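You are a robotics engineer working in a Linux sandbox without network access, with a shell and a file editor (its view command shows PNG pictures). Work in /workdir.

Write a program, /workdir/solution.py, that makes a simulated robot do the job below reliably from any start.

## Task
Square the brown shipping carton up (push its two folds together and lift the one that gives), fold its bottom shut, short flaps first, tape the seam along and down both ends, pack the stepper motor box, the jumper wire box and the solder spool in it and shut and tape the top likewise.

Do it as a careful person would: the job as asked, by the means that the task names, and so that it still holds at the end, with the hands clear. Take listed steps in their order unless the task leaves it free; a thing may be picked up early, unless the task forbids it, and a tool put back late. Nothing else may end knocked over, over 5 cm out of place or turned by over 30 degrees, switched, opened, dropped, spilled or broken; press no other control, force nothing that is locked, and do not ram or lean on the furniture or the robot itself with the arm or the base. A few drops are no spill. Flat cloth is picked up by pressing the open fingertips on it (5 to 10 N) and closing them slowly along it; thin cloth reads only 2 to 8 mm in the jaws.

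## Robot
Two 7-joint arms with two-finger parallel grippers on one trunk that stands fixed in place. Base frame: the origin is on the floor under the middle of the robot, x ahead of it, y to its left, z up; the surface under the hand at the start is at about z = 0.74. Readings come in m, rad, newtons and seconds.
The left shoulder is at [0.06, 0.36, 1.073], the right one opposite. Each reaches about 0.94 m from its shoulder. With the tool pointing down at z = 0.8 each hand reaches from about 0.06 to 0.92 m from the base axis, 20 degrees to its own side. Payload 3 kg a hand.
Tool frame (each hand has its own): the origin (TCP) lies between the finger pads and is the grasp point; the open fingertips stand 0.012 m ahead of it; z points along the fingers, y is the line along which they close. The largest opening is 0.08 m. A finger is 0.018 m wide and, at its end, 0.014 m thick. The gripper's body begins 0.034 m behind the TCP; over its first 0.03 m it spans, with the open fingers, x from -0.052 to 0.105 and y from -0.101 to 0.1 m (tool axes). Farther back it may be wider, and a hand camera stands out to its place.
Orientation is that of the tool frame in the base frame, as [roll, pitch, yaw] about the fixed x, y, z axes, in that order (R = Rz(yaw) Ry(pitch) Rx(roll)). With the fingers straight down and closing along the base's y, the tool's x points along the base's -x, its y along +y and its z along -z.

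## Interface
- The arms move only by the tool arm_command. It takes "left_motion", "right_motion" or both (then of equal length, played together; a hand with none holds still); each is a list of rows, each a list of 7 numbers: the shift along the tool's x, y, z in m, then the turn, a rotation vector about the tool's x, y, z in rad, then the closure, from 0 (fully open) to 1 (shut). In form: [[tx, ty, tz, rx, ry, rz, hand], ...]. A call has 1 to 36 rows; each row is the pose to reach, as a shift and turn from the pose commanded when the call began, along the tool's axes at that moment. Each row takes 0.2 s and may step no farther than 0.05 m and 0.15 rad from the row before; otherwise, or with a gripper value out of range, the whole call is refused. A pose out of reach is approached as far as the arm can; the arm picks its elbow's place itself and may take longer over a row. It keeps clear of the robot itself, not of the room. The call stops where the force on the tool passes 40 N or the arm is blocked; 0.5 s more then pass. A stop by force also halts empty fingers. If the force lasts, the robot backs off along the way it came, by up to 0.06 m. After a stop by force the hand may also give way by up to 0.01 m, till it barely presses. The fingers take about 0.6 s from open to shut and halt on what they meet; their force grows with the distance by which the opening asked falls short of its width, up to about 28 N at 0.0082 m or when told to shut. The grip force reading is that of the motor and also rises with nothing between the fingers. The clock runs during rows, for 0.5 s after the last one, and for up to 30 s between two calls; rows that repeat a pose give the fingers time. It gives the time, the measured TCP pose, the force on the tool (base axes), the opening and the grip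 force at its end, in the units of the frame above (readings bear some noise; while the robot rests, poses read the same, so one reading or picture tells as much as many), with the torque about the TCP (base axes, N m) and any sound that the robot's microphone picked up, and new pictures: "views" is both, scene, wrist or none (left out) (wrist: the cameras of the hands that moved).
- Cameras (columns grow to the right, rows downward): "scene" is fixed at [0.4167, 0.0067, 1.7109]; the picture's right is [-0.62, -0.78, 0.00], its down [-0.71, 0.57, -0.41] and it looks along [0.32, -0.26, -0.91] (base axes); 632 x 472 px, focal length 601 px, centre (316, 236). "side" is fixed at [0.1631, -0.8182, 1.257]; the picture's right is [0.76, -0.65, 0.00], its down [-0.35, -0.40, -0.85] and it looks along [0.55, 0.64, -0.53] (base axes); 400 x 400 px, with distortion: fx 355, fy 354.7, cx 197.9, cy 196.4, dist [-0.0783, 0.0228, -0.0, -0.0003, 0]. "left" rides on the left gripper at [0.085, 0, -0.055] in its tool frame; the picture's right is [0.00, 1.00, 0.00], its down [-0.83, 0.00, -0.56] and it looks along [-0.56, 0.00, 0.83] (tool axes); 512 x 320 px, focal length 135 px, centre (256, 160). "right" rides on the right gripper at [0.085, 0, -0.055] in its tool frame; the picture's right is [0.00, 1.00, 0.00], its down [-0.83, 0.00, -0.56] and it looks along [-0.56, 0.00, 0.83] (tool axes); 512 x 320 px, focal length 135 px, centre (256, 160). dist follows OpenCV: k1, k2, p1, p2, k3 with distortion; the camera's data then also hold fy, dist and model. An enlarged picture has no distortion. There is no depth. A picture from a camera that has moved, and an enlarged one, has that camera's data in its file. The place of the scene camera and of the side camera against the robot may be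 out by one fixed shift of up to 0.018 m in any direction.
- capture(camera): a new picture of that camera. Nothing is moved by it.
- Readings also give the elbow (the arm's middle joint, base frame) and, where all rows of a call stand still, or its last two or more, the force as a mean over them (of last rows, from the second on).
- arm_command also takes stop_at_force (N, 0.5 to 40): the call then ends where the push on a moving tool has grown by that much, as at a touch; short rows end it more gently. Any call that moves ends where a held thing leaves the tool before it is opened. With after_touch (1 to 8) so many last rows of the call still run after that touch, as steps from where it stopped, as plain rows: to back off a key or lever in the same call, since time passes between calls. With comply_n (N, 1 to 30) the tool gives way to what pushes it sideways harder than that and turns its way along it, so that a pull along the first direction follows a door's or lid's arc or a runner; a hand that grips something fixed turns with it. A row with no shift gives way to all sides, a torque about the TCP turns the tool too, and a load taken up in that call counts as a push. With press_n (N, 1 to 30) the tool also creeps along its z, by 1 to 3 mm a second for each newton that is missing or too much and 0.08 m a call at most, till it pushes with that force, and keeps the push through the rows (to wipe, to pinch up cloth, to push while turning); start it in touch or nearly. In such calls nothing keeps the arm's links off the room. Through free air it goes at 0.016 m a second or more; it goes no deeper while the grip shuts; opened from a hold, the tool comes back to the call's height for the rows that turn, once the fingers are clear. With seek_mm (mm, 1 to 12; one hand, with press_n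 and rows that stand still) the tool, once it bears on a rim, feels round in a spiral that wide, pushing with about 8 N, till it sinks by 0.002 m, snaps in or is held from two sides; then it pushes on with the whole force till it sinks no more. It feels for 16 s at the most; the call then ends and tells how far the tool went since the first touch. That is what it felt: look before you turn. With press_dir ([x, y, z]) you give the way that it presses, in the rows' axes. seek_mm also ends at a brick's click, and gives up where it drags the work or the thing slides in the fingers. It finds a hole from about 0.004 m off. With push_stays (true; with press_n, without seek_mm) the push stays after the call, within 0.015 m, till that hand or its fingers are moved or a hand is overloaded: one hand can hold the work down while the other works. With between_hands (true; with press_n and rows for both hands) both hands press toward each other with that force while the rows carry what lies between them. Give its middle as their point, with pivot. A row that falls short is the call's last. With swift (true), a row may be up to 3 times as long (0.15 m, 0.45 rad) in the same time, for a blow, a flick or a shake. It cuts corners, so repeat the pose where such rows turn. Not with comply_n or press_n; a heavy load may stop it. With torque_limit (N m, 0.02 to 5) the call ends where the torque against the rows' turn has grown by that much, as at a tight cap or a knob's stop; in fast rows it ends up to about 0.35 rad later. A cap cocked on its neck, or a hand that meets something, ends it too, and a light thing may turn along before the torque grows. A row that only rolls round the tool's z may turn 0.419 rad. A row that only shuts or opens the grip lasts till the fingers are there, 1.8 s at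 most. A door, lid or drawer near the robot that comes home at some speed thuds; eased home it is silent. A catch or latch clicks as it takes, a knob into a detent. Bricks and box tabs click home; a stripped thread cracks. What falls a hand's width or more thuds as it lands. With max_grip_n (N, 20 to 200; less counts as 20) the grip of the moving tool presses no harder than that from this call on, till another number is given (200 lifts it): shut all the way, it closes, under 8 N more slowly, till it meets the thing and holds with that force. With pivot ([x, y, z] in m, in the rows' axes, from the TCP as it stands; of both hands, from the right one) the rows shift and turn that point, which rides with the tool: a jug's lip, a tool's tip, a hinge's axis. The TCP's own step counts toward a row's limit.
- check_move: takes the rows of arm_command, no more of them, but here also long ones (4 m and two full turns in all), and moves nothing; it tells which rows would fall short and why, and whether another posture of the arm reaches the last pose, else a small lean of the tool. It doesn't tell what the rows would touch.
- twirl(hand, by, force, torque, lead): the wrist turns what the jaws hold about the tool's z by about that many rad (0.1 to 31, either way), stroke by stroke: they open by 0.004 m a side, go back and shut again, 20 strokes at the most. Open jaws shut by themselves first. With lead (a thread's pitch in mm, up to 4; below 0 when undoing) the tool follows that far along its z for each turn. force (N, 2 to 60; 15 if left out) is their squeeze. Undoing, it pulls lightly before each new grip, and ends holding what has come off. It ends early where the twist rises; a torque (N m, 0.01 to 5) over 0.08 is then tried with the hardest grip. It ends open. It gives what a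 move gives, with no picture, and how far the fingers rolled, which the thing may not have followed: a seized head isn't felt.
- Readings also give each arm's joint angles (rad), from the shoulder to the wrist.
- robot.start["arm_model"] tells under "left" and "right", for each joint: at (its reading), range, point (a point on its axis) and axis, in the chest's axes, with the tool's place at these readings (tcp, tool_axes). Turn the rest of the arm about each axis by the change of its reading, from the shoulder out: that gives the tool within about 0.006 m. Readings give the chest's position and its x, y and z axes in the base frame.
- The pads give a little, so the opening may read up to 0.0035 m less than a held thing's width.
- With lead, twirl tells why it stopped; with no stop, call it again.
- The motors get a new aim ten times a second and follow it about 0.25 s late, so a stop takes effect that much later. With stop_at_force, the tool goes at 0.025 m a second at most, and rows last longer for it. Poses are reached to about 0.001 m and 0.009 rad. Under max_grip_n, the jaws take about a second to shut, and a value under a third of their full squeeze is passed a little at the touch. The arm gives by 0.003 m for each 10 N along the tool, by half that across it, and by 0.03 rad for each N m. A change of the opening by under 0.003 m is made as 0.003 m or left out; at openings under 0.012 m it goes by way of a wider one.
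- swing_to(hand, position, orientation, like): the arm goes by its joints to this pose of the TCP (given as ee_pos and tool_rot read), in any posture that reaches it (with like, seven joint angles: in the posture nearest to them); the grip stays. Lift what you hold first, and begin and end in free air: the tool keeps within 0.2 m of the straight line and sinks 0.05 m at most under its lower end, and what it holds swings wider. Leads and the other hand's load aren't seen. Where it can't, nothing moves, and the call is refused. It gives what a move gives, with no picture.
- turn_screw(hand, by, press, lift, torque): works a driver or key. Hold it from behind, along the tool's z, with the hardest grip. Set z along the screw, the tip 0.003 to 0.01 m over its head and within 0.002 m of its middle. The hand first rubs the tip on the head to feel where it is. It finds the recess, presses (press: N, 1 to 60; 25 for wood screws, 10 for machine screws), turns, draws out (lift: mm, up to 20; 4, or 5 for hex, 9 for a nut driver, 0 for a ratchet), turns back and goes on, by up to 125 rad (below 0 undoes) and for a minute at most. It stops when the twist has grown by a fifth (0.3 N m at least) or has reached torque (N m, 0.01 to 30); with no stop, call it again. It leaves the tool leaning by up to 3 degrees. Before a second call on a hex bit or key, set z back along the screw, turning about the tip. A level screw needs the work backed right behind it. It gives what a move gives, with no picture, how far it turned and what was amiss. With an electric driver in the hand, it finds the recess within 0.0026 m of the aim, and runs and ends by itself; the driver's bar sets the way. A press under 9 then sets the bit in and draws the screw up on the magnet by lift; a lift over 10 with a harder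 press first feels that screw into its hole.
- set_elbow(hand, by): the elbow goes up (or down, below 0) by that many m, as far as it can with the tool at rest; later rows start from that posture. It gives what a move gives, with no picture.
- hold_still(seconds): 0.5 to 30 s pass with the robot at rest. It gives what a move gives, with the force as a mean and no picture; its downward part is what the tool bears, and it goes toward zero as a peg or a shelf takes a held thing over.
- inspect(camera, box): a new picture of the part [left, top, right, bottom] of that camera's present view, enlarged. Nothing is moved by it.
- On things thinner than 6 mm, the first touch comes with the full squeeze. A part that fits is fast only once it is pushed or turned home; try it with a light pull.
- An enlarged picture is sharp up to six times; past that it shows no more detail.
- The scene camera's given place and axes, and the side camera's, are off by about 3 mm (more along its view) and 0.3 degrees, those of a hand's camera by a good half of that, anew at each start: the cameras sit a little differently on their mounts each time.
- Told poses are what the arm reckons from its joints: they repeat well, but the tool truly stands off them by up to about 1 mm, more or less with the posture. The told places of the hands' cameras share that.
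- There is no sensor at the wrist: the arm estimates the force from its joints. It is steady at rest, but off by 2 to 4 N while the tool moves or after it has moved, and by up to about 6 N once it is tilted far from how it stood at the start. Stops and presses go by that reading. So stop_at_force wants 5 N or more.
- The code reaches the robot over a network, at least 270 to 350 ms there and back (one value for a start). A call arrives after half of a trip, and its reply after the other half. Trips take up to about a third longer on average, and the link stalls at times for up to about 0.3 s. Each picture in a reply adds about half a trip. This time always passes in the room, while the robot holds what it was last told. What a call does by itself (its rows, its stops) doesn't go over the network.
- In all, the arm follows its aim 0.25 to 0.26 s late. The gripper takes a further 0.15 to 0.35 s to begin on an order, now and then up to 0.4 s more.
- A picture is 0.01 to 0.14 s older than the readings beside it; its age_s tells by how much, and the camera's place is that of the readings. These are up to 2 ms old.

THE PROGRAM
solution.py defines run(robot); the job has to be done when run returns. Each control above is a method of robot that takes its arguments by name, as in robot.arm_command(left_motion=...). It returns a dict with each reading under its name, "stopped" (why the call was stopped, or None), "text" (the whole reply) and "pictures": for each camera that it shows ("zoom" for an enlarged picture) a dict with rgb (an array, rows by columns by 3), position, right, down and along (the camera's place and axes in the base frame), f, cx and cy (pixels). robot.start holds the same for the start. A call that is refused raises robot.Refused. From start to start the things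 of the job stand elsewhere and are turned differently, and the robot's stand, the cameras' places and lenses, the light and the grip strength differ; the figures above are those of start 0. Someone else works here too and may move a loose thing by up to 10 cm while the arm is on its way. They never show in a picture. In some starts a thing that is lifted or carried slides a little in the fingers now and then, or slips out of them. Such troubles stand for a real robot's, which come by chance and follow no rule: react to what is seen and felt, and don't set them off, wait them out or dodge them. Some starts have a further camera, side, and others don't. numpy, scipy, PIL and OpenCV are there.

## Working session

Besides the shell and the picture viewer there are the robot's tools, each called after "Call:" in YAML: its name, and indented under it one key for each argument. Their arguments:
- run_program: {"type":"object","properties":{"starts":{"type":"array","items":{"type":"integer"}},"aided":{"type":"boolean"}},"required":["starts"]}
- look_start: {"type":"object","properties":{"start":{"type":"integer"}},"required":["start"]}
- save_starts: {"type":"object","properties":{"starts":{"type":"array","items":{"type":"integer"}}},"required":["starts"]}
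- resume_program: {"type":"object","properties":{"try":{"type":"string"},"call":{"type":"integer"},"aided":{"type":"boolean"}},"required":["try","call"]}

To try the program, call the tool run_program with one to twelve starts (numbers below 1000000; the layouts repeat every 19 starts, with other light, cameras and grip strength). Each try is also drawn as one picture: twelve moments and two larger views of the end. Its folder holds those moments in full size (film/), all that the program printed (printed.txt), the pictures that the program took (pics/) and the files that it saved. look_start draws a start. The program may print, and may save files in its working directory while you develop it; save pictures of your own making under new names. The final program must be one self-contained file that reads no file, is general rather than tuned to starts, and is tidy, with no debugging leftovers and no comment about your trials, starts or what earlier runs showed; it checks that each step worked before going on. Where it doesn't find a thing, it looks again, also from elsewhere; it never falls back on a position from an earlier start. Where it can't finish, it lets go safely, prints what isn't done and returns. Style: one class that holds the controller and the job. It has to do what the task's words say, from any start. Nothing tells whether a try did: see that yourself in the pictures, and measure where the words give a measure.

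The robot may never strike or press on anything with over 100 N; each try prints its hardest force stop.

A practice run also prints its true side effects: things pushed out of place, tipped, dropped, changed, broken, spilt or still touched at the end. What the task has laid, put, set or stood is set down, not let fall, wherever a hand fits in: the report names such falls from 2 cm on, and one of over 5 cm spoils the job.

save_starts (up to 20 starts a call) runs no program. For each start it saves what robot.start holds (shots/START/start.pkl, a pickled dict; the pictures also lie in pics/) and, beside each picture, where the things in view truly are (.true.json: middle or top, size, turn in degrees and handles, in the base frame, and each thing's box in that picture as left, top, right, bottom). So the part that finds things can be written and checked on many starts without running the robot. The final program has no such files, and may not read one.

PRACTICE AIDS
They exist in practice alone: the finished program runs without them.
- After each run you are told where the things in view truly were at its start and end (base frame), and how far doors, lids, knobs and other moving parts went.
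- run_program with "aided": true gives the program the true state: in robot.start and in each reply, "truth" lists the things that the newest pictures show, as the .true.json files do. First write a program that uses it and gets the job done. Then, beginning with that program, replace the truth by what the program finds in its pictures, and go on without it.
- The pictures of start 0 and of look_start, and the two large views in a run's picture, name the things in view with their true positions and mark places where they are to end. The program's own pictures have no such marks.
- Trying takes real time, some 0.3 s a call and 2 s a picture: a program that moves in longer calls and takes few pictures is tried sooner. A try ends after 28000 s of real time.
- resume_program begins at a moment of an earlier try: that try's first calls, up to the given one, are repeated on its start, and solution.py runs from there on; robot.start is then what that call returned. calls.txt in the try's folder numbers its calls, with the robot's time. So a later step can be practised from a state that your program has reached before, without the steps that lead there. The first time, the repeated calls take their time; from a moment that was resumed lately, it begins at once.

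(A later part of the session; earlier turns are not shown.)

```bash
cd /workdir; python3 dev/brief.py 047 -a; python3 dev/brief.py 048 049
```

```text
##### 047_start7
[0]@6 t5
   m77 loca lr q96 (0.557,0.008,90,80) d10 lying_ca err(3,12,-0.2) T bw:99 [1]@77 t121
   m79 loca lr q95 (0.557,0.008,90,80) d0 lying_ca err(3,12,-0.4) T bw:99
   m82 conf lr q93 (0.553,0.010,90,80) d4 lying_ca err(-1,14,-0.4) T bw:99
   m93 loca lr q96 (0.582,-0.041,89,-1,1,1) d2 standing err(3,-2,-0.8) T bw:90 [2]@93 t148
   m95 loca lr q96 (0.582,-0.041,89,-1,0,0) d0 standing err(3,-1,-1.0) T bw:90
   m98 conf lr q84 (0.580,-0.036,89,-1,0,0) d5 standing err(1,3,-1.0) T bw:90
   m107 loca lr q94 (0.602,-0.040,18,8,5,-1) d22 standing err(6,-4,-3.6) T bw:100
   m110 conf lr q76 (0.601,-0.039,18,8,5,-1) d2 standing err(5,-3,-3.6) T bw:100
   m119 loca lr q95 (0.593,-0.042,22,19,-1,1) d13 standing err(4,-2,0.4) T bw:106 [3]@119 t192
   m121 loca lr q89 (0.594,-0.049,35,10,-10,-0) d7 standing err(5,-9,12.7) T bw:106
   m124 conf lr q74 (0.594,-0.043,35,10,-10,-0) d6 standing err(5,-3,12.7) T bw:106
!! Starting over, since a move was cut short (stopped in row 2 (right hand): the force on the tool passed its limit at 40 N (the readings are from after the stop); the co
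  #125 t200 spread_long_ |l e[0,0,0] F[0,-2,1] |r e[0,0,0] F[0,-1,4] stopped in row 2 (right hand): the force on the tool passed its limit at 40 N (the readings are from af
   m131 loca lr q89 (0.597,-0.044,40,2,-5,-2) d6 standing err(9,-4,17.5) T bw:106
   m134 conf lr q70 (0.595,-0.043,40,2,-5,-2) d2 standing err(7,-3,17.5) T bw:106
!! Starting over, since a move was cut short (stopped in row 2 (right hand): the force on the tool passed its limit at 40 N (the readings are from after the stop); the co
  #135 t220 spread_long_ |l e[0,0,0] F[0,-1,0] |r e[0,0,0] F[0,0,2] stopped in row 2 (right hand): the force on the tool passed its limit at 40 N (the readings are from aft
   m141 loca lr q89 (0.598,-0.043,40,1,-4,-2) d2 standing err(10,-3,18.1) T bw:106
   m144 conf lr q69 (0.597,-0.037,40,1,-4,-2) d5 standing err(9,2,18.1) T bw:106
!! Starting over, since a move was cut short (stopped in row 11 (left hand): the force on the tool passed its limit at 55 N (the readings are from after the stop); the co
  #146 t242 spread_long_ |l e[0,0,0] F[1,-3,1] |r e[0,0,0] F[0,1,2] stopped in row 11 (left hand): the force on the tool passed its limit at 55 N (the readings are from aft
   m152 loca lr q96 (0.587,0.012,11,3,3,-8) d55 standing err(3,2,-0.6) T bbf:-43 btf:-6 bw:91 fbf:-15
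   m155 conf lr q76 (0.586,0.009,11,3,3,-8) d3 standing err(3,-1,-0.6) T bbf:-43 btf:-6 bw:91 fbf:-15
!! Starting over, since a move was cut short (stopped in row 11 (left hand): the force on the tool passed its limit at 55 N (the readings are from after the stop); the co
  #157 t262 spread_long_ |l e[0,0,0] F[1,0,5] |r e[0,0,0] F[2,0,1] stopped in row 11 (left hand): the force on the tool passed its limit at 55 N (the readings are from afte
   m163 loca lr q95 (0.571,0.058,12,7,4,-27) d49 standing err(5,-3,-0.5) T bbf:-42 btf:-6 bw:96 fbf:-15
   m166 conf lr q73 (0.569,0.057,12,7,4,-27) d2 standing err(3,-4,-0.5) T bbf:-42 btf:-6 bw:96 fbf:-15
!! Starting over, since a move was cut short (stopped in row 11 (left hand): the force on the tool passed its limit at 53 N (the readings are from after the stop); the co
  #168 t285 spread_long_ |l e[0,0,0] F[1,0,6] |r e[0,0,0] F[0,0,-1] stopped in row 11 (left hand): the force on the tool passed its limit at 53 N (the readings are from aft
   m174 loca lr q92 (0.557,0.102,13,8,3,-6) d46 standing err(4,-5,0.6) T bbf:-42 btf:-6 bw:97 fbf:-15
   m177 conf lr q71 (0.555,0.106,13,8,3,-6) d4 standing err(2,-1,0.6) T bbf:-42 btf:-6 bw:97 fbf:-15
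!! Starting over, since a move was cut short (stopped in row 11 (left hand): the force on the tool passed its limit at 46 N (the readings are from after the stop); the co
RuntimeError: it failed again and again
  #179 t305 spread_long_ |l e[0,0,0] F[-1,0,4] |r e[0,0,0] F[0,-1,1] stopped in row 11 (left hand): the force on the tool passed its limit at 46 N (the readings are from afTraceback (most recent call last):
  File "/workdir/dev/brief.py", line 5, in <module>
    d=sorted(glob.glob(f'/workdir/runs/{r}_*'))[-1]; print('#####',d.split('/')[-1]); o=[]; tb=False
      ~~~~~~~~~~~~~~~~~~~~~~~~~~~~~~~~~~~~~~~~~^^^^
IndexError: list index out of range
```

```bash
cd /workdir; ls; wc -l src/*; cat dev/brief.py; cat dev/build.sh; cat dev/tail.py; cat dev/j.py
```

```text
__pycache__
dev
pics
runs
shots
solution.py
src
start0
tmp
  163 src/0_head.py
  146 src/1_sight.py
  123 src/2_control.py
  144 src/3_vision.py
  225 src/4_steps.py
  156 src/5_items.py
  158 src/6_job.py
 1115 total
"""brief.py runs... [-a]: stage lines, troubles and odd measurements"""
import sys,glob,re
al='-a' in sys.argv
for r in [a for a in sys.argv[1:] if a[0]!='-']:
    d=sorted(glob.glob(f'/workdir/runs/{r}_*'))[-1]; print('#####',d.split('/')[-1]); o=[]; tb=False
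    L=open(d+'/log.txt').read().split('\n')
    for l in L:
        if l.startswith('=='): o.append('\n'+re.sub(r'== (\d+) .* @',r'[\1]@',l)); continue
        if l.startswith('#'):
            if re.search('stopped|LIM|leant|reach|REFUSED',l) and not re.search('set_down.*as much as',l): o.append('\n  '+l[:170])
            continue
        m=re.match(r'   ([ms])(\d+) (.*?)q(\d+) ',l)
        if m:
            e=re.search(r'err~?\((.*?),(.*?),(.*?)\)',l); q=int(m[4]); dd=re.search(r' d(\d+)',l); cart=re.search('standing|lying',l)
            odd=q<(50 if 'solder' in l else 70 if re.search('stepper|jumper|tape g',l) else 86) or (m[1]=='m' and e and 'lying' not in l and (max(abs(float(e[1])),abs(float(e[2])))>(4.5 if 'conf' not in l else 6) or abs(float(e[3]))>2.5)) or 'tilt' in l
            if odd or al and cart: o.append('\n'+l[:130])
            continue
        if l.startswith('   PEEK') and not al or re.match(r'\s+(~|\^|File)|Traceback',l) or l.startswith('    '): continue
        if l: o.append('\n'+l[:170])
    print(''.join(o).replace('\n[',' [').strip())
#!/bin/bash
# build.sh exp.py [try call] : dev build of solution.py
cd /workdir
python3 - "$@" <<'P'
import sys,glob,pickle
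s=''.join(open(f).read() for f in sorted(glob.glob('src/[0-9]_*.py')))
R={}
if len(sys.argv)>2:
    st=pickle.load(open(glob.glob(f'runs/{sys.argv[2]}*/states.pkl')[0],'rb')); n=int(sys.argv[3]); R={'n':n,'state':st[n]}
s+=f'\n\nRESUME={R!r}\n'+open('dev/tail.py').read()+open(sys.argv[1]).read()
open('solution.py','w').write(s); compile(s,'s','exec')
P


# ======================= development harness =======================
import sys, pickle, traceback
np.set_printoptions(precision=4, suppress=True, linewidth=200)
LOG = open('log.txt', 'w')
def log(*a): print(*a, file=LOG, flush=True)
A = np.array
class Dev(CartonPacker):
    def __init__(s, robot):
        s.T = {}; s.stage_no = 0; s.n = RESUME.get('n', 0); s.states = {}; s.pend = None
        super().__init__(robot)
        s.__dict__.update(pickle.loads(RESUME['state']) if RESUME else {})
        s.note(robot.start)
    def note(s, o):
        for t in o.get('truth', []) or []: s.T[t['name'].replace('brown shipping carton', 'c')] = dict(t, n=s.n)
    def save(s):
        s.states[s.n] = pickle.dumps({k: v for k, v in s.__dict__.items() if k not in ('robot', 'reading', 'T', 'n', 'states', 'pend', 'views', 'sought', 'vlog')})
        if s.pend:
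            tag, hs, o = s.pend; s.pend = None
            extra = [l[:120] for l in o['text'].split('\n') if l and not l.startswith(('time_s', 'left_', 'right_', 'chest', 'left joints', 'right joints', 'stops so far'))]
            out = f"#{s.n} t{o['time_s']:.0f} {tag}"
            for h in hs:
                e = np.round((s.pose(h)[0] - s.aim[h][0]) * 1000).astype(int); q = A(o[h + '_joint angles'])
                lo, hi = A(s.robot.start.get('arm_model', LIM)[h]['range']).T if False else LIM
                m = np.minimum(q - lo, hi - q)
                out += f" |{h[0]} e{e.tolist()} F{np.round(o[h + '_force']).astype(int).tolist()}" + (f" gap{o[h + '_finger_gap'] * 1000:.1f}" if o[h + '_grasp_force'] > 5 else '') + (f" LIM q{np.round(q, 2).tolist()}" if m.min() < .15 else '')
            log(out.replace(', ', ','), *extra)
    def call(s, control, **k):
        s.save(); s.n += 1
        try: o = super().call(control, **k)
        except Exception as e:
            log('#', s.n, 'REFUSED', control, str(e)[:300]); raise
        if o.get('pictures'): s.note(o)
        if control in ('arm_command', 'swing_to'):
            tag = [f.name for f in traceback.extract_stack() if f.name not in ('call', 'move', 'move_both', 'move_hand', 'swing', 'grip', '<listcomp>', '<lambda>')][-1]
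            s.pend = (tag[:12], [h for h in SIDES if h + '_motion' in k or k.get('hand') == h], o)
        return o
    def finish(s):
        s.save(); pickle.dump(s.states, open('states.pkl', 'wb'))
    def peek(s, *cams, tag=''):
        n0 = s.n + 1
        for c in cams or ('scene',): s.call('capture', camera=c)
        new = {k: t for k, t in s.T.items() if t['n'] >= n0}
        log('   PEEK', s.n, tag, ' '.join(''.join(w[0] for w in k.split()[1:]) + ':%.0f' % t['now'] for k, t in sorted(new.items()) if 'now' in t),
            *[f"{k[:8]}:{t.get('centre', t.get('top'))} y{t.get('yaw')}" + (f" t{t['tilt']}" if t.get('tilt') else '') for k, t in new.items() if k == 'c inside' or ('I' in tag and k in SIZES) or ('G' in tag and 'tape' in k)])
        return new
    def true_flat(s):
        new = s.peek('scene')
        if 'c back wall' not in new: new.update(s.peek('right', 'left'))
        a = A(new['c back wall']['pivot']); u = unit(np.cross(A(new['c back wall']['axis']) * [1, 1, 0], Z)); a[2] = TABLE
        log('   flat', a + .185 * u, np.degrees(np.arctan2(u[1], u[0])))
        return a + 0.185 * u, np.degrees(np.arctan2(u[1], u[0]))
    def true_box(s, near, tag=''):
        t = s.peek('scene', tag=tag)['c inside']
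        return A([*t['top'][:2], TABLE]), near + wrap(t['yaw'] - near, 180)
    def true_side(s):
        new = s.peek('scene'); t = new['c inside']; a = wrap(t['yaw'] + 90, 180)
        c = A([*t['top'][:2], TABLE]) + rot(Z, a) @ A([.045, -.0765 * cos(180 - s.T['c back wall']['now']), 0])
        log('   side', c, a); return c, a
    def zoom(s, cam, p, size):
        if cam in SIDES or not hasattr(s, 'cam_' + cam):
            c = s.call('capture', camera=cam)['pictures'][cam]; setattr(s, 'cam_' + cam, dict(c, rgb=np.zeros(c['rgb'].shape[:2] + (0,))))
        c = getattr(s, 'cam_' + cam)
        d = A(p) - c['position']; z = d @ c['along']; u = c['cx'] + c['f'] * (d @ c['right']) / z; v = c['cy'] + c['f'] * (d @ c['down']) / z; r = c['f'] * size / z / 2
        H, W = c['rgb'].shape[:2]
        return s.call('inspect', camera=cam, box=[int(max(0, u - r)), int(max(0, v - r)), int(min(W, u + r)), int(min(H, v + r))])
    def tr(s, model, found):
        """truth against a fit"""
        T = {k: t for k, t in s.T.items() if t['n'] >= s.n - 2}; fn = getattr(model, 'func', model).__name__
        try:
            if fn == 'placed':
                name = [k for k, v in LOOKS.items() if v is model.args[0]][0]
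                if name == FLAT:
                    w = T['c back wall']; a = A(w['pivot']); u = unit(np.cross(A(w['axis']) * [1, 1, 0], Z)); t = (*(a + .185 * u)[:2], np.degrees(np.arctan2(u[1], u[0]))); per = 180
                elif name == GUN: w = T['red tape gun']; t = (*w['handles'][0][:2], w['yaw']); per = 360
                elif name == ON_END: return name
                else: w = T[name]; t = (*w['centre'][:2], w['yaw'] - 90); per = 1 if name == SPOOL else 360
                extra = f" tilt{w['tilt']}" if w.get('tilt') else ''
            else:
                name = fn[:8]; per = 180; extra = ' T ' + ' '.join(''.join(w[0] for w in k.split()[1:]) + ':%.0f' % t['now'] for k, t in sorted(T.items()) if 'now' in t and (k == 'c back wall' or abs(t['now']) > 1.5 and 'flap' in k and abs(t['now'] - 90) > .7))
                ws = [t for k, t in T.items() if 'wall' in k]; b = T['c back wall']; c = T['c']
                t = (*((A(b['centre']) + c['centre']) / 2)[:2], c['yaw'])
            return f"{name[:8]} err({(found[0] - t[0]) * 1e3:.0f},{(found[1] - t[1]) * 1e3:.0f},{wrap(found[2] - t[2], per):.1f}){extra}"
        except KeyError:
            if fn != 'placed' and 'c inside' in T:
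                w = T['c inside']; return f"{name} err~({(found[0] - w['top'][0]) * 1e3:.0f},{(found[1] - w['top'][1]) * 1e3:.0f},{wrap(found[2] - w['yaw'], 180):.1f}){extra}"
            return name[:8] + (extra if fn != 'placed' else '')
    def measure(s, model, guess, steps, cameras):
        f, q = super().measure(model, guess, steps, cameras)
        who = traceback.extract_stack()[-2].name
        log(f"   m{s.n} {who[:4]} {''.join(c[0] for c in cameras)} q{q * 100:.0f} ({f[0]:.3f},{f[1]:.3f},{','.join('%.0f' % v for v in f[2:])}) d{np.hypot(*(f[:2] - A(guess[:2]))) * 1e3:.0f}", s.tr(model, f))
        if os.environ.get('DRAW', '1'):
            ims = []
            for v in s.views:
                im = np.ascontiguousarray(v['rgb'][..., ::-1]); im[v['free'] == 0] //= 2
                for _, parts in model(*f): cv2.drawContours(im, cv2.findContours(silhouette(v, parts), cv2.RETR_LIST, cv2.CHAIN_APPROX_NONE)[0], -1, (0, 255, 255), 1)
                ims.append(cv2.resize(im, (512, 320)))
            if ims: cv2.imwrite(f'm{s.n:03d}.jpg', np.hstack(ims))
        return f, q
    def search(s, model, rest, steps, camera):
        f, q = super().search(model, rest, steps, camera)
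        log(f"   s{s.n} {camera} q{q * 100:.0f}", '' if f is None else f"({f[0]:.3f},{f[1]:.3f},{f[2]:.0f}) " + s.tr(model, f)); return f, q
    def job(s, last=99):
        if not s.cameras: s.go_home(); s.learn_cameras()
        st = s.stages()
        for i in range(s.stage_no, min(last, len(st))):
            s.stage_no = i; s.save(); log(f'== {i} {st[i][0]} @{s.n} t{s.reading["time_s"]:.0f}'); s.see_through(st[i][1])
            if s.heard: log('   heard', s.heard.replace('heard: ', '')[:150]); s.heard = ''
        s.stage_no = i + 1; log('== DONE', s.n)
import os, builtins
def print(*a, **k):
    if k: return builtins.print(*a, **k)
    log('!!', *a)
LIM = A([[-2.86, -1.73, -2.86, 0.1, -2.86, -0.58, -3.65], [2.86, 1.73, 2.86, 3.04, 2.86, 3.12, 2.08]])
def run(robot):
    b = Dev(robot)
    try: main(b)
    except Exception: log(traceback.format_exc()[-900:])
    finally: b.finish()
def main(b): b.job()
```

```bash
cd /workdir; cat src/0_head.py src/1_sight.py
```

```text
"""Square up a flat shipping carton, tape its bottom, pack three things in it and tape its top."""
from contextlib import suppress
from functools import partial
from itertools import product

import cv2
import numpy as np
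from scipy.optimize import minimize
from scipy.spatial.transform import Rotation

X, Y, Z = np.eye(3)
TABLE = 0.74
SIDES = {'left': 1, 'right': -1}

# The carton, measured between the middles of its walls (m).
LENGTH, WIDTH, HEIGHT, FLAP, CARD = 0.223, 0.153, 0.101, 0.075, 0.003
FLAT_LENGTH, FLAT_WIDTH = 0.37, 0.25
RIM_BOTTOM_UP, RIM_UPRIGHT = TABLE + 0.177, TABLE + 0.103      # height of the long flaps' creases

# The tape gun lying on its side: origin in the handle's middle, x towards the roller.
GUN_GRIP = np.array([0.055, 0.0, 0.0])
GUN_ROLL = np.array([0.125, 0.029, 0.0])
GUN_ROLLER = np.array([0.235, -0.0305, 0.0])
GUN_HEIGHT, ROLLER_RADIUS, TAPE_TAIL = 0.029, 0.012, 0.058

# The things to pack: size along the jaws, between them and upwards; the turn that leaves them alike.
JUMPER, SPOOL, STEPPER = 'jumper wire box', 'solder spool', 'stepper motor box'
GUN, FLAT, ON_END = 'tape gun', 'flat carton', 'carton on its end'
SIZES = {JUMPER: (0.105, 0.048, 0.030), SPOOL: (0.054, 0.054, 0.030), STEPPER: (0.050, 0.056, 0.048)}
SYMMETRY = {JUMPER: 180, SPOOL: 15, STEPPER: 90}
SURE = {JUMPER: 0.7, SPOOL: 0.45, STEPPER: 0.62, GUN: 0.7}         # the likeness from which a thing counts as seen
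# They are stacked in the carton's middle, the only part that a hand can reach down into:
# place across the carton, height of what they stand on, lean of the hand.
STACK = {JUMPER: (0.008, 0.0035, 25), SPOOL: (0.034, 0.0335, 27), STEPPER: (-0.027, 0.0335, 4)}
GRIP_DEPTH, CARRY_HEIGHT, LEANS = 0.006, TABLE + 0.245, (25, 15, 0, 35)
PARKING = {JUMPER: (0.78, 0.2), SPOOL: (0.68, 0.205), STEPPER: (0.74, 0.06)}

# The hand, and where both arms work well together.
TIP, FINGER_WIDTH, FINGER_THICKNESS, OPENING = 0.012, 0.018, 0.014, 0.08
HAND = np.array([(0, side * y, z, radius) for side in (1, -1) for y, z, radius in (     # as balls, in its own axes
    (0.047, 0.004, 0.01), (0.053, -0.016, 0.013), (0.088, -0.048, 0.015),
    (0.075, -0.062, 0.029), (0.045, -0.062, 0.029), (0.015, -0.062, 0.029))]
    + [(-0.038, 0, -0.06, 0.016), (0.087, 0.02, -0.055, 0.022), (0.087, -0.02, -0.055, 0.022)]
    + [(0, 0, z, 0.05) for z in (-0.12, -0.16, -0.2, -0.24)])
SHOULDER, ARM, WRIST, WRIST_OFFSET = np.array([0.06, 0.36, 1.073]), 0.719, 0.207, 0.088
CAMERA_PITCH = 34.0
STIFFNESS = 2700.0                                              # N per m that the arm gives
TURNING_PLACE, FLAT_PLACE = np.array([0.55, -0.15, TABLE]), np.array([0.555, -0.085, TABLE])
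STATION, STATION_YAW = np.array([0.58, -0.04, TABLE]), 22.0
OPEN_CARTON = STATION, STATION_YAW, (0.23, 0.28, 0.175)
BACKDROP_X, BACKDROP_Y = 0.8, 0.15                              # the instruction card leans beyond this corner
HOME = {'left': np.array([0.45, 0.25, 1.08]), 'right': np.array([0.45, -0.33, 1.08])}
LOOKOUTS = {'left': [(0.45, 0.25, 1.08), (0.62, 0.1, 1.1), (0.33, 0.36, 1.12)],
            'right': [(0.45, -0.33, 1.08), (0.5, -0.56, 1.05), (0.33, -0.42, 1.12)]}
POSTURE = {'left': [-0.1, -0.45, -0.1, 2.5, 0.0, 1.1, -0.2], 'right': [0.0, -0.5, 0.05, 2.5, 0.0, 1.1, 0.05]}


def unit(vector):
    return np.asarray(vector, float) / np.linalg.norm(vector)


def rot(axis, degrees):
    return cv2.Rodrigues(unit(axis) * np.radians(degrees))[0]


def sin(degrees):
    return np.sin(np.radians(degrees))


def cos(degrees):
    return np.cos(np.radians(degrees))


def wrap(degrees, period=360.0):
    """The same angle, within half a period of zero."""
    return (degrees + period / 2) % period - period / 2


def frame(z, x):
    """The tool's axes with the fingers along z and the camera towards x."""
    z = unit(z)
    x = unit(x - z * np.dot(x, z))
    return np.column_stack([x, np.cross(z, x), z])


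def down(yaw, lean=0.0):
    """Fingers down; at yaw 0 the camera is on the robot's side. A lean raises the camera."""
    return rot(Z, yaw) @ frame(-Z, -X) @ rot(Y, lean)


def touching(point, normal, axes, closure):
    """Where the TCP is when the foremost fingertip corner touches a face at this point."""
    half = OPENING * (1 - closure) / 2 + FINGER_THICKNESS
    x, y = -(axes.T @ normal)[:2]
    corner = [FINGER_WIDTH / 2 * np.clip(x / 0.1, -1, 1), half * np.clip(y / 0.1, -1, 1), TIP]
    return point - axes @ corner


def hand_yaw(hand, yaw):
    """The same yaw, counted within the range over which this wrist turns."""
    middle = -70 * SIDES[hand]
    return middle + wrap(yaw - middle)


def distance(points, box):
    """From points to a box that stands on the table: (place, yaw, (length, width, height))."""
    place, yaw, size = box
    outside = abs((points - place) @ rot(Z, yaw)) - np.array(size) * [0.5, 0.5, 1]
    return np.linalg.norm(np.maximum(outside, 0), axis=-1) + np.minimum(outside.max(axis=-1), 0)


def outline(name, places, yaw):
    """Points on the footprint of a thing at each of these places."""
    points = np.array(list(product((-0.5, 0, 0.5), (-0.5, 0, 0.5), [0]))) * SIZES[name]
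    return places[..., None, :] + (points if name == SPOOL else points @ rot(Z, -yaw))


def grip_height(name):
    return Z * (SIZES[name][2] - GRIP_DEPTH)


def hand_clearance(tcp, axes, boxes):
    balls = np.asarray(tcp)[..., None, :] + HAND[:, :3] @ axes.T
    return np.min([distance(balls, box) - HAND[:, 3] for box in boxes], axis=(0, -1))


def ease(hand, tcp, yaw, lean, boxes, caution=1.0):
    """How much room and reach an arm has to spare in a pose, up to a comfortable amount; negative if none."""
    axes, shoulder = down(yaw, lean), SHOULDER * [1, SIDES[hand], 1]
    wrist = tcp - axes[:, 2] * WRIST
    inward = (shoulder - wrist) @ axes[:, :2] @ axes[:, :2].T
    wrist = wrist + inward * WRIST_OFFSET / np.linalg.norm(inward, axis=-1, keepdims=True)
    forearm = np.min([distance(wrist + (shoulder + Z * 0.1 - wrist) * part, box) for box in boxes for part in (0, 0.1, 0.2)], axis=0)
    balls = tcp[..., None, :] + HAND[:, :3] @ axes.T
    depth = np.where(balls[..., 1] - HAND[:, 3] < BACKDROP_Y, balls[..., 0] + HAND[:, 3] - (balls[..., 2] - TABLE) / 2, 0)
    free_to = np.maximum(BACKDROP_X, np.where(tcp[..., 1] < BACKDROP_Y + 0.02, tcp[..., 0] + 0.045, 0))
    winding = np.full_like(free_to, min((150 - abs(wrap(yaw + 70 * SIDES[hand]))) / 1000, 0.025))
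    return np.minimum.reduce([ARM - np.linalg.norm(wrist - shoulder, axis=-1) - 0.008, forearm - 0.06, winding,
                              2 * hand_clearance(tcp, axes, boxes) - 0.004, (free_to - depth.max(axis=-1)) * caution])


def flat_path(centre, angle):
    """The flat carton's poses on its way into place: drawn clear, turned, then pushed in."""
    turn = wrap(90 - angle)
    if abs(turn) < 8 and np.linalg.norm(centre - FLAT_PLACE) < 0.03:
        return [(centre, angle), (FLAT_PLACE, angle + turn)]
    turned = [(TURNING_PLACE, angle + np.clip(turn, -80, 80) * part) for part in np.linspace(0, 1, 13)]
    return ([(place, angle) for place in np.linspace(centre, TURNING_PLACE, 4)[:-1]] + turned
            + [(FLAT_PLACE, angle + turn)] * int(abs(turn) <= 80))


def gun_pose(centre, yaw, rim, along, height, tilt, aside=0.0, slant=0.0):
    """The hand's pose that brings the hanging gun's roller to a point, given from the middle of the carton's top."""
    held = rot(Z, yaw) @ np.column_stack([-Z, X, -Y]) @ rot(Z, tilt)
    roller = centre + rot(Z, yaw) @ np.array([along, aside, rim - TABLE + CARD / 2 + height])
    return roller + held @ (GUN_GRIP - GUN_ROLLER), held @ down(0) @ rot(Y, -slant)


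def paced(speed, *pairs):
    """Waypoints of both hands, to be reached at this speed."""
    return [[(*pose, None, None)[:3] + (speed,) for pose in pair] for pair in pairs]


def block(xs, ys, zs):
    return np.array(list(product(xs, ys, zs)), float)


def disc(x, y, z, radius):
    return np.array([(x + radius * cos(angle), y + radius * sin(angle), z) for angle in range(0, 360, 15)])


def placed(layers, x, y, yaw, height=0.0):
    """A model is a list of layers, each a colour and the convex parts that show it. This puts one on the table."""
    axes = rot(Z, yaw)
    return [(colour, [part @ axes.T + (x, y, TABLE + height) for part in parts]) for colour, parts in layers]


LOOKS = {
    JUMPER: [('dark green', [block((-0.0525, 0.0525), (-0.024, 0.024), (0, 0.03))]),
             ('mint', [block((-0.0525, -0.0265), (-0.024, 0.024), [0.03])])],
    SPOOL: [('blue', [np.r_[disc(0, 0, 0.03, 0.027)[[k - 1, k]], disc(0, 0, 0.03, 0.02)[[k - 1, k]]] for k in range(24)]),
            ('pale', [disc(0, 0, 0.03, 0.0195)])],
    STEPPER: [('mint', [block((-0.025, -0.012), (-0.028, 0.028), [0.048])]),
              ('pale', [block((-0.025, 0.025), (-0.028, 0.028), [0.048])])],
    FLAT: [('brown', [block((-FLAT_LENGTH / 2, FLAT_LENGTH / 2), (-FLAT_WIDTH / 2, FLAT_WIDTH / 2), (0.002, 0.009))])],
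    ON_END: [('brown', [block((-0.126, 0.053), (-0.078, 0.078), (0, 0.226))])],
    GUN: [('red', [block((-0.06, 0.066), (-0.0115, 0.0115), (0.012, 0.044)), disc(0.128, 0.027, 0.055, 0.037)])]}


def first_steps(name):
    return (0.015, 0.015, 6) if name == FLAT else (0.006, 0.006, 8 * (name != SPOOL))


def lying_carton(x, y, yaw, wall):
    """The carton on its long side, its short walls raised by this angle; x, y are the middle of that side."""
    section = [(end * LENGTH / 2 - up * WIDTH * cos(wall), up * (CARD + WIDTH * abs(sin(wall))))
               for end, up in product((-1, 1), (0, 1))]
    return placed([('brown', [np.array([(u, side * FLAT_WIDTH / 2, z) for u, z in section for side in (-1, 1)])])], x, y, yaw)


def standing_carton(rim, x, y, yaw, skew, short, long):
    """The carton with its upper flaps turned in by these angles."""
    half = np.array([LENGTH + CARD, WIDTH + CARD]) / 2
    parts = [block((-half[0], half[0]), (-half[1], half[1]), (0, rim - TABLE))]
    for side, (axis, angle, hinge) in product((-1, 1), ((0, short, rim - CARD), (1, long, rim))):
        flap = np.array([(side * (half[axis] - reach * sin(angle)), end * (half[1 - axis] - CARD), hinge - TABLE + reach * cos(angle))
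                         for reach, end in product((0, FLAP), (-1, 1))])
        parts.append(flap[:, [axis, 1 - axis, 2]])
    return placed([('brown', [part + np.outer(part[:, 1] * sin(skew), X) for part in parts])], x, y, yaw)


def project(camera, points):
    offset = points - camera['position']
    depth = np.maximum(offset @ camera['along'], 0.005)[..., None]
    return offset @ np.transpose([camera['right'], camera['down']]) / depth * camera['f'] + (camera['cx'], camera['cy'])


def back_project(camera, pixel, height):
    ray = np.array([(pixel[0] - camera['cx']) / camera['f'], (pixel[1] - camera['cy']) / camera['f'], 1])
    ray = ray @ np.array([camera['right'], camera['down'], camera['along']])
    return camera['position'] + ray * (height - camera['position'][2]) / ray[2]


def silhouette(view, parts):
    mask = np.zeros(view['rgb'].shape[:2], np.uint8)
    for part in parts:
        corners = np.clip(project(view, part) - 0.5, -9000, 9000) * 16
        cv2.fillConvexPoly(mask, cv2.convexHull(corners.astype(np.int32)), 1, shift=4)
    return mask


def tints(picture):
    """The logarithms of red to green, of blue to green and of the brightness."""
    light = np.log(cv2.GaussianBlur(picture['rgb'].astype(np.float32), (0, 0), 0.8) + 4)
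    return np.dstack([light[..., 0] - light[..., 1], light[..., 2] - light[..., 1], light.mean(axis=2)])


def colour_cast(picture):
    """The tint in which a camera shows the grey table."""
    points = block(np.arange(0.42, 0.79, 0.01), np.arange(-0.6, 0.24, 0.01), [TABLE])
    pixels = project(picture, points).astype(int)
    pixels = pixels[(pixels >= 0).all(axis=1) & (pixels < picture['rgb'].shape[1::-1]).all(axis=1)]
    samples = tints(picture)[pixels[:, 1], pixels[:, 0]]
    samples = samples[samples[:, 2] > np.median(samples[:, 2]) - 0.8]
    warmth = samples[:, 0] - samples[:, 1]
    return np.median(samples[abs(warmth - np.percentile(warmth, 30)) < 0.08], axis=0) * [1, 1, 0]


def colour_maps(picture, cast, scale):
    """For each colour a map from -1 (not it) to 1; scale is the size of a pixel on the things."""
    red, blue, light = cv2.split(tints(picture) - np.float32(cast))
    coarse = cv2.resize(np.uint8(light * 40), None, fx=scale / 0.006, fy=scale / 0.006, interpolation=cv2.INTER_AREA)
    light -= cv2.resize(cv2.medianBlur(coarse, 27).astype(np.float32) + 0.5, light.shape[::-1]) / 40
    green, pale = (-red - 0.14) / 0.12, (light - 0.13) / 0.12
    mint = np.minimum(green, (light + 0.3) / 0.25)
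    maps = {'brown': np.minimum.reduce([(red - blue - 0.26) / 0.2, (red - 0.02) / 0.1, (0.65 - red) / 0.15]),
            'red': (red + 0.6 * blue - 0.35) / 0.25, 'mint': mint, 'pale': np.maximum(pale, mint),
            'dark green': np.maximum(green, (-light - 0.75) / 0.3), 'blue': (blue - red - 0.25) / 0.2}
    return {colour: cv2.GaussianBlur(np.clip(values, -1, 1), (0, 0), max(0.6, 0.0008 / scale)) for colour, values in maps.items()}


def match(views, layers):
    """The area of the right colour that a model covers in the views, less that of the wrong one."""
    total = 0.0
    for view, (colour, parts) in product(views, layers):
        mask = silhouette(view, parts)
        total += cv2.mean(view[colour], mask)[0] * cv2.countNonZero(mask) * view['scale'] ** 2
    return total


def likeness(views, layers):
    """From 0 to 1, how well a model's layers agree with the patches of their colours, as far as they are in sight."""
    shares = []
    for colour, parts in layers:
        common, union, seen = 0, 1e-6, 0
        for view in views:
            inside = silhouette(view, parts) > 0
            near = cv2.distanceTransform(np.uint8(~inside), cv2.DIST_L2, 3) < 0.2 * np.sqrt(inside.sum())
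            common += np.sum(inside & (view[colour] > 0)) * view['scale'] ** 2
            union += np.sum(inside & (view[colour] < 0) | near & (view[colour] > 0)) * view['scale'] ** 2
            seen = max(seen, np.sum(inside & (view[colour] != 0)) / (np.sum(inside) + 20))
        shares.append(common / union * min(1, seen / 0.35))
    return np.prod(shares) ** (1 / len(shares))


def handle_slant(view):
    """By how much the gun's handle has tipped in the jaws, from where its edges meet; None if by too much to tell."""
    red, middle = view['red'][:175] > 0, int(view['cx'])
    rows = np.flatnonzero(red[:, middle - 8:middle + 8].all(axis=1))
    if len(rows) < 120:
        return None
    planes = []
    for edge in (middle - np.argmin(red[rows, middle::-1], axis=1), middle + np.argmin(red[rows, middle:], axis=1)):
        dx, dy, x, y = cv2.fitLine(np.float32(np.c_[edge, rows]), cv2.DIST_L1, 0, 0.01, 0.01).ravel()
        planes.append(np.cross([dx, dy, 0], [x - view['cx'], y - view['cy'], view['f']]))
    way = np.cross(*planes)
    return np.degrees(np.arctan(way[2] / way[1])) - CAMERA_PITCH


def fit(views, model, guess, steps):
    """The model's parameters that match the views best, sought from a guess; those with no step stay."""
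    guess, steps = np.array(guess, float), np.diag(steps)[np.flatnonzero(steps)]
    for size in (1, 0.3):
        simplex = np.vstack([np.zeros(len(steps)), np.eye(len(steps))]) * size
        guess = guess + minimize(lambda change: -match(views, model(*(guess + change @ steps))), simplex[0], method='Nelder-Mead',
                                 options={'initial_simplex': simplex, 'xatol': 0.03, 'fatol': 1, 'maxfev': 300}).x @ steps
    return guess
```

```bash
cd /workdir; cat src/2_control.py src/3_vision.py
```

```text
class CartonPacker:
    """Controller and job. A waypoint is (position, axes, closure, speed); None or nothing keeps a part."""

    def __init__(self, robot):
        self.robot = robot
        self.reading = robot.start
        self.aim = {hand: self.pose(hand) for hand in SIDES}
        self.closure = {hand: 1 - self.gap(hand) / OPENING for hand in SIDES}
        self.heard = ''
        self.cameras, self.views = {}, []
        self.sought = self.found = self.flat = self.lying = self.carton = self.gun = self.taken = None
        self.items, self.flat_lane = {}, []

    # ------------------------------------------------------------------ controller

    def call(self, control, **arguments):
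        reply = getattr(self.robot, control)(**arguments)
        if 'left_ee_pos' in reply:
            self.reading = reply
        self.heard += ''.join(line for line in reply['text'].split('\n') if line.startswith('heard'))
        return reply

    def pose(self, hand):
        angles = self.reading[hand + '_tool_rot']
        return np.array(self.reading[hand + '_ee_pos']), Rotation.from_euler('xyz', angles).as_matrix()

    def gap(self, hand):
        return self.reading[hand + '_finger_gap']

    def force(self, hand):
        return np.array(self.reading[hand + '_force'])

    def rows(self, paths, speed, turn):
        """Cuts the hands' paths into rows of equal timing."""
        now = {hand: (*self.aim[hand], self.closure[hand]) for hand in paths}
        rows = {hand: [] for hand in paths}
        for index in range(max(map(len, paths.values()))):
            steps, goals = 1, {}
            for hand, path in paths.items():
                given = (*path[min(index, len(path) - 1)], None, None, None)
                goal = tuple(old if new is None else new for old, new in zip(now[hand], given))
                twist = Rotation.from_matrix(now[hand][1].T @ goal[1]).as_rotvec()
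                length = np.linalg.norm(goal[0] - now[hand][0]) / min(0.2 * (given[3] or speed), 0.049)
                steps = max(steps, int(np.ceil(max(length, np.linalg.norm(twist) / min(0.2 * turn, 0.148)) - 0.001)))
                goals[hand] = goal, twist
            for hand, (goal, twist) in goals.items():
                position, axes, _ = now[hand]
                for part in np.arange(1, steps + 1) / steps:
                    turned = axes @ Rotation.from_rotvec(twist * part).as_matrix()
                    rows[hand].append((position + (goal[0] - position) * part, turned, goal[2]))
                now[hand] = goal
        return rows

    def move(self, left=None, right=None, speed=0.24, turn=0.74, may_stop=False, **options):
        """Moves through waypoints. Tells whether it got there; a stop raises unless may_stop."""
        paths = {hand: path if isinstance(path, list) else [path]
                 for hand, path in (('left', left), ('right', right)) if path is not None}
        rows = self.rows(paths, speed, turn)
        for first in range(0, max(map(len, rows.values())), 36):
            motions = {}
            for hand in paths:
                origin, base = self.aim[hand]
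                motions[hand + '_motion'] = [
                    np.r_[base.T @ (position - origin), Rotation.from_matrix(base.T @ axes).as_rotvec(),
                          np.clip(closure, 0, 1)].tolist() for position, axes, closure in rows[hand][first:first + 36]]
            reply = self.call('arm_command', **motions, **options)
            trouble = reply['stopped'] or ('out of reach' in reply['text'] and 'a pose is out of reach')
            for hand in paths:
                position, axes, self.closure[hand] = rows[hand][first:first + 36][-1]
                self.aim[hand] = self.pose(hand) if trouble else (position, axes)
            if trouble and may_stop:
                return False
            if trouble:
                raise RuntimeError(f'a move was cut short ({trouble})')
        return True

    def move_both(self, pairs, **options):
        return self.move([pair[0] for pair in pairs], [pair[1] for pair in pairs], **options)

    def move_hand(self, hand, path, **options):
        return self.move(**{hand: path}, **options)

    def shifted(self, hand, shift):
        return (self.aim[hand][0] + shift,)

    def grip(self, hand, closure, **options):
        self.move_hand(hand, [(None, None, closure)] * 2, **options)

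    def holds(self, hand):
        return self.closure[hand] == 1 and self.gap(hand) > 0.012

    def carry(self, hand, path):
        """Moves a hand that holds a thing. Tells whether it got there with it."""
        return self.holds(hand) and self.move_hand(hand, path, may_stop=True) and self.holds(hand)

    def swing(self, hand, position, axes, like):
        angles = Rotation.from_matrix(axes).as_euler('xyz')
        reply = self.call('swing_to', hand=hand, position=position.tolist(), orientation=angles.tolist(), like=like)
        self.aim[hand] = self.pose(hand) if reply['stopped'] else (position, axes)
        if reply['stopped']:
            raise RuntimeError(f'a swing was cut short ({reply["stopped"]})')

    def go_home(self, *hands):
        """Takes hands that are in free air back beside the work, in the arms' usual posture."""
        hands = [hand for hand in hands or SIDES if np.linalg.norm(self.aim[hand][0] - HOME[hand]) > 0.005]
        if hands:
            self.move(**{hand: ((self.aim[hand][0] + HOME[hand]) / 2 * (X + Y) + max(self.aim[hand][0][2], 1.03) * Z, None, 0)
                         for hand in hands})
        for hand in hands:
            self.swing(hand, HOME[hand], down(0), POSTURE[hand])

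    def yaw(self, hand):
        closing = self.aim[hand][1] @ Y
        return hand_yaw(hand, np.degrees(np.arctan2(-closing[0], closing[1])))

    def turning(self, hand, position, yaw, lean=0.0, first_lean=0.0, start=None):
        """Waypoints to a pose with the fingers down, turning the way that the wrist allows."""
        start, first, last = self.aim[hand][0] if start is None else start, self.yaw(hand), hand_yaw(hand, yaw)
        parts = np.linspace(0, 1, 2 + int(abs(last - first) / 60))[1:]
        return [(start + (position - start) * part, down(first + (last - first) * part, first_lean + (lean - first_lean) * part))
                for part in parts]

    # ------------------------------------------------------------------ looking

    def learn_cameras(self):
        """Notes each camera's colour cast and how it sits on its hand."""
        for name in ('scene', *SIDES):
            picture = self.call('capture', camera=name)['pictures'][name]
            self.cameras[name] = {key: picture[key] for key in ('position', 'right', 'down', 'along', 'f', 'cx', 'cy')}
            self.cameras[name].update(cast=colour_cast(picture), size=picture['rgb'].shape[1::-1],
                                      pose=self.pose(name) if name in SIDES else None)

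    def camera(self, name):
        camera = self.cameras[name]
        if name not in SIDES:
            return camera
        (then, first), (now, axes) = camera['pose'], self.pose(name)
        turn = axes @ first.T
        return dict(camera, position=now + turn @ (camera['position'] - then),
                    **{key: turn @ camera[key] for key in ('right', 'down', 'along')})

    def robot_parts(self, camera):
        """The parts of the robot that can hide things from this camera."""
        parts = []
        for hand, side in SIDES.items():
            (tcp, axes), half = self.pose(hand), self.gap(hand) / 2
            tool = [np.r_[block((-0.011, 0.011), (way * (half - 0.001), way * (half + 0.016)), [0.013]),
                          block((-0.014, 0.014), (way * (half - 0.001), way * (half + 0.03)), [-0.036])] for way in (1, -1)]
            tool.append(block((-0.05, 0.026), (-0.104, 0.104), (-0.1, -0.034)))
            if hand != camera:
                tool += [block((0.03, 0.108), (-0.045, 0.045), (-0.08, -0.03)), block((-0.055, 0.055), (-0.055, 0.055), (-0.3, -0.1))]
                joints = tcp - axes[:, 2] * WRIST, self.reading[hand + '_elbow'], SHOULDER * [1, side, 1]
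                parts += [np.vstack([block(*[(-0.065, 0.065)] * 3) + joint for joint in pair]) for pair in zip(joints, joints[1:])]
            parts += [tcp + part @ axes.T for part in tool]
        eye = self.camera(camera)
        return [part for part in parts if ((part - eye['position']) @ eye['along']).max() > 0.03]

    def view(self, name, around=None):
        """A new picture with its colour maps, in which the robot counts for nothing; enlarged round these points if given."""
        camera = self.camera(name)
        if around is None:
            picture, middle = self.call('capture', camera=name)['pictures'][name], STATION
        else:
            pixels, middle = np.clip(project(camera, around), 0, camera['size']), around.mean(axis=0)
            box = np.r_[pixels.min(axis=0), pixels.max(axis=0)].astype(int)
            if min(box[2:] - box[:2]) < 12:
                return None
            picture = self.call('inspect', camera=name, box=box.tolist())['pictures']['zoom']
        scale = np.clip((middle - camera['position']) @ camera['along'], 0.08, None) / picture['f']
        free = 1 - silhouette(picture, self.robot_parts(name))
        maps = {colour: values * free for colour, values in colour_maps(picture, camera['cast'], scale).items()}
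        return dict(picture, scale=scale, free=free, **maps)

    def measure(self, model, guess, steps, cameras):
        """Fits a model that is near the guess to enlarged pictures. Gives its parameters and their likeness."""
        points = np.vstack([part for _, parts in model(*guess) for part in parts])
        around = np.vstack([points + corner for corner in block((-0.04, 0.04), (-0.04, 0.04), [0])])
        self.views = [view for view in (self.view(name, around) for name in cameras) if view]
        found = fit(self.views, model, guess, steps) if self.views else guess
        return found, likeness(self.views, model(*found))

    def search(self, model, rest, steps, camera):
        """Seeks a model all over the table in one camera's picture. Gives its parameters and their likeness."""
        view = self.view(camera)
        colour, parts = model(*STATION[:2], 0, *rest)[0]
        area = cv2.countNonZero(silhouette(view, parts))
        _, _, stats, centres = cv2.connectedComponentsWithStats(np.uint8(view[colour] > 0))
        best = (None, 0)
        for centre in centres[1:][(stats[1:, 4] > area / 8) & (stats[1:, 4] < area * 8)]:
            guesses = []
            for yaw in range(0, 360, 20):
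                parts = model(0, 0, yaw, *rest)[0][1]
                for anchor in (parts[0].mean(axis=0), parts[-1].mean(axis=0), np.vstack(parts).mean(axis=0)):
                    guesses.append((*(back_project(view, centre + 0.5, anchor[2]) - anchor)[:2], yaw, *rest))
            guess = max(guesses, key=lambda guess: match([view], model(*guess)))
            if 0.3 < guess[0] < 1.05 and -0.95 < guess[1] < 0.33:
                found = fit([view], model, guess, steps)
                best = max(best, (found, likeness([view], model(*found))), key=lambda result: result[1])
        return best

    def locate(self, what, model, rest, steps, hands, guess=None):
        """A model's parameters, measured near the guess, else sought all over the table and from other places too."""
        if guess is not None:
            found, sure = self.measure(model, guess, steps, hands)
            if sure > SURE.get(what, 0.8):
                return found
        for places in zip(*(LOOKOUTS[hand] for hand in hands)):
            self.go_home(*hands)
            self.move(**{hand: (np.array(place),) for hand, place in zip(hands, places)})
            for camera in ('scene', *hands):
                rough, sure = self.search(model, rest, steps, camera)
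                if sure > SURE.get(what, 0.8):
                    found, sure = self.measure(model, rough, steps, hands)
                    if sure > SURE.get(what, 0.8):
                        return found
        raise LookupError(f'the {what} is not to be seen')

    def find(self, name, hands, near=None):
        """The (place, yaw) of a thing that lies on the table."""
        self.sought = partial(placed, LOOKS[name])
        self.found = self.locate(name, self.sought, (), first_steps(name), hands, near and (*near[0][:2], near[1]))
        return np.r_[self.found[:2], TABLE], self.found[2]

    def find_flat(self, near=None):
        """The flat carton's centre and the way from its raised fold to the other, told by the slots between its flaps."""
        def slot(angle):
            points = block(np.arange(0.02, 0.05, 0.001), np.r_[-0.115:-0.06:0.005, 0.065:0.12:0.005], [0.008])
            depth = 0
            for view in self.views:
                pixels = np.float32(project(view, centre + points @ rot(Z, -angle)) - 0.5).reshape(30, -1, 2)
                in_sight = cv2.remap(view['free'], pixels, None, cv2.INTER_NEAREST).all(axis=0)
                if in_sight.sum() > 4:
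                    profile = np.median(cv2.remap(tints(view)[..., 2], pixels, None, cv2.INTER_LINEAR)[:, in_sight], axis=1)
                    depth += min(np.median(profile[:6]), np.median(profile[-6:])) - profile.min()
            return depth

        centre, yaw = self.find(FLAT, tuple(SIDES), near)
        return centre, 90 + wrap(max((yaw, yaw + 180), key=slot) - 90)

    def find_lying(self):
        """Measures the carton on its side. Gives the middle of that side, its angle and that of the short walls."""
        self.sought = lying_carton
        self.found = self.locate('carton', lying_carton, (80,), (0.01, 0.01, 4, 10), tuple(SIDES), self.lying)
        x, y, angle, wall = self.lying = self.found
        if abs(wrap(angle - 90)) > 90:
            angle, wall = angle + 180, 180 - wall
        return np.array([x, y, TABLE]), 90 + wrap(angle - 90), wall

    def find_standing(self, rim, short, long):
        """Measures the standing carton, whose flaps should be at these angles. Gives (centre, yaw, short, long)."""
        self.sought = partial(standing_carton, rim)
        self.found = self.locate('carton', self.sought, (0, short, long), (0.008, 0.008, 4, 4, 25, 25), tuple(SIDES),
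                                 (*self.carton[0][:2], self.carton[1], 0, short, long))
        self.carton = np.r_[self.found[:2], TABLE], self.carton[1] + wrap(self.found[2] - self.carton[1], 180)
        return *self.carton, *self.found[4:]

    def expect(self, name, place, yaw):
        self.sought, self.found = partial(placed, LOOKS[name]), np.r_[place[:2], yaw]

    def confirm(self, *hands):
        """With hands about to touch the thing that was found last, makes sure that it is still there."""
        steps = np.r_[0.006, 0.006, np.zeros(len(self.found) - 2)]
        found, sure = self.measure(self.sought, self.found, steps, hands or tuple(SIDES))
        if sure < 0.5 or np.linalg.norm(found - self.found) > 0.012:
            raise RuntimeError('the thing has been moved')
```

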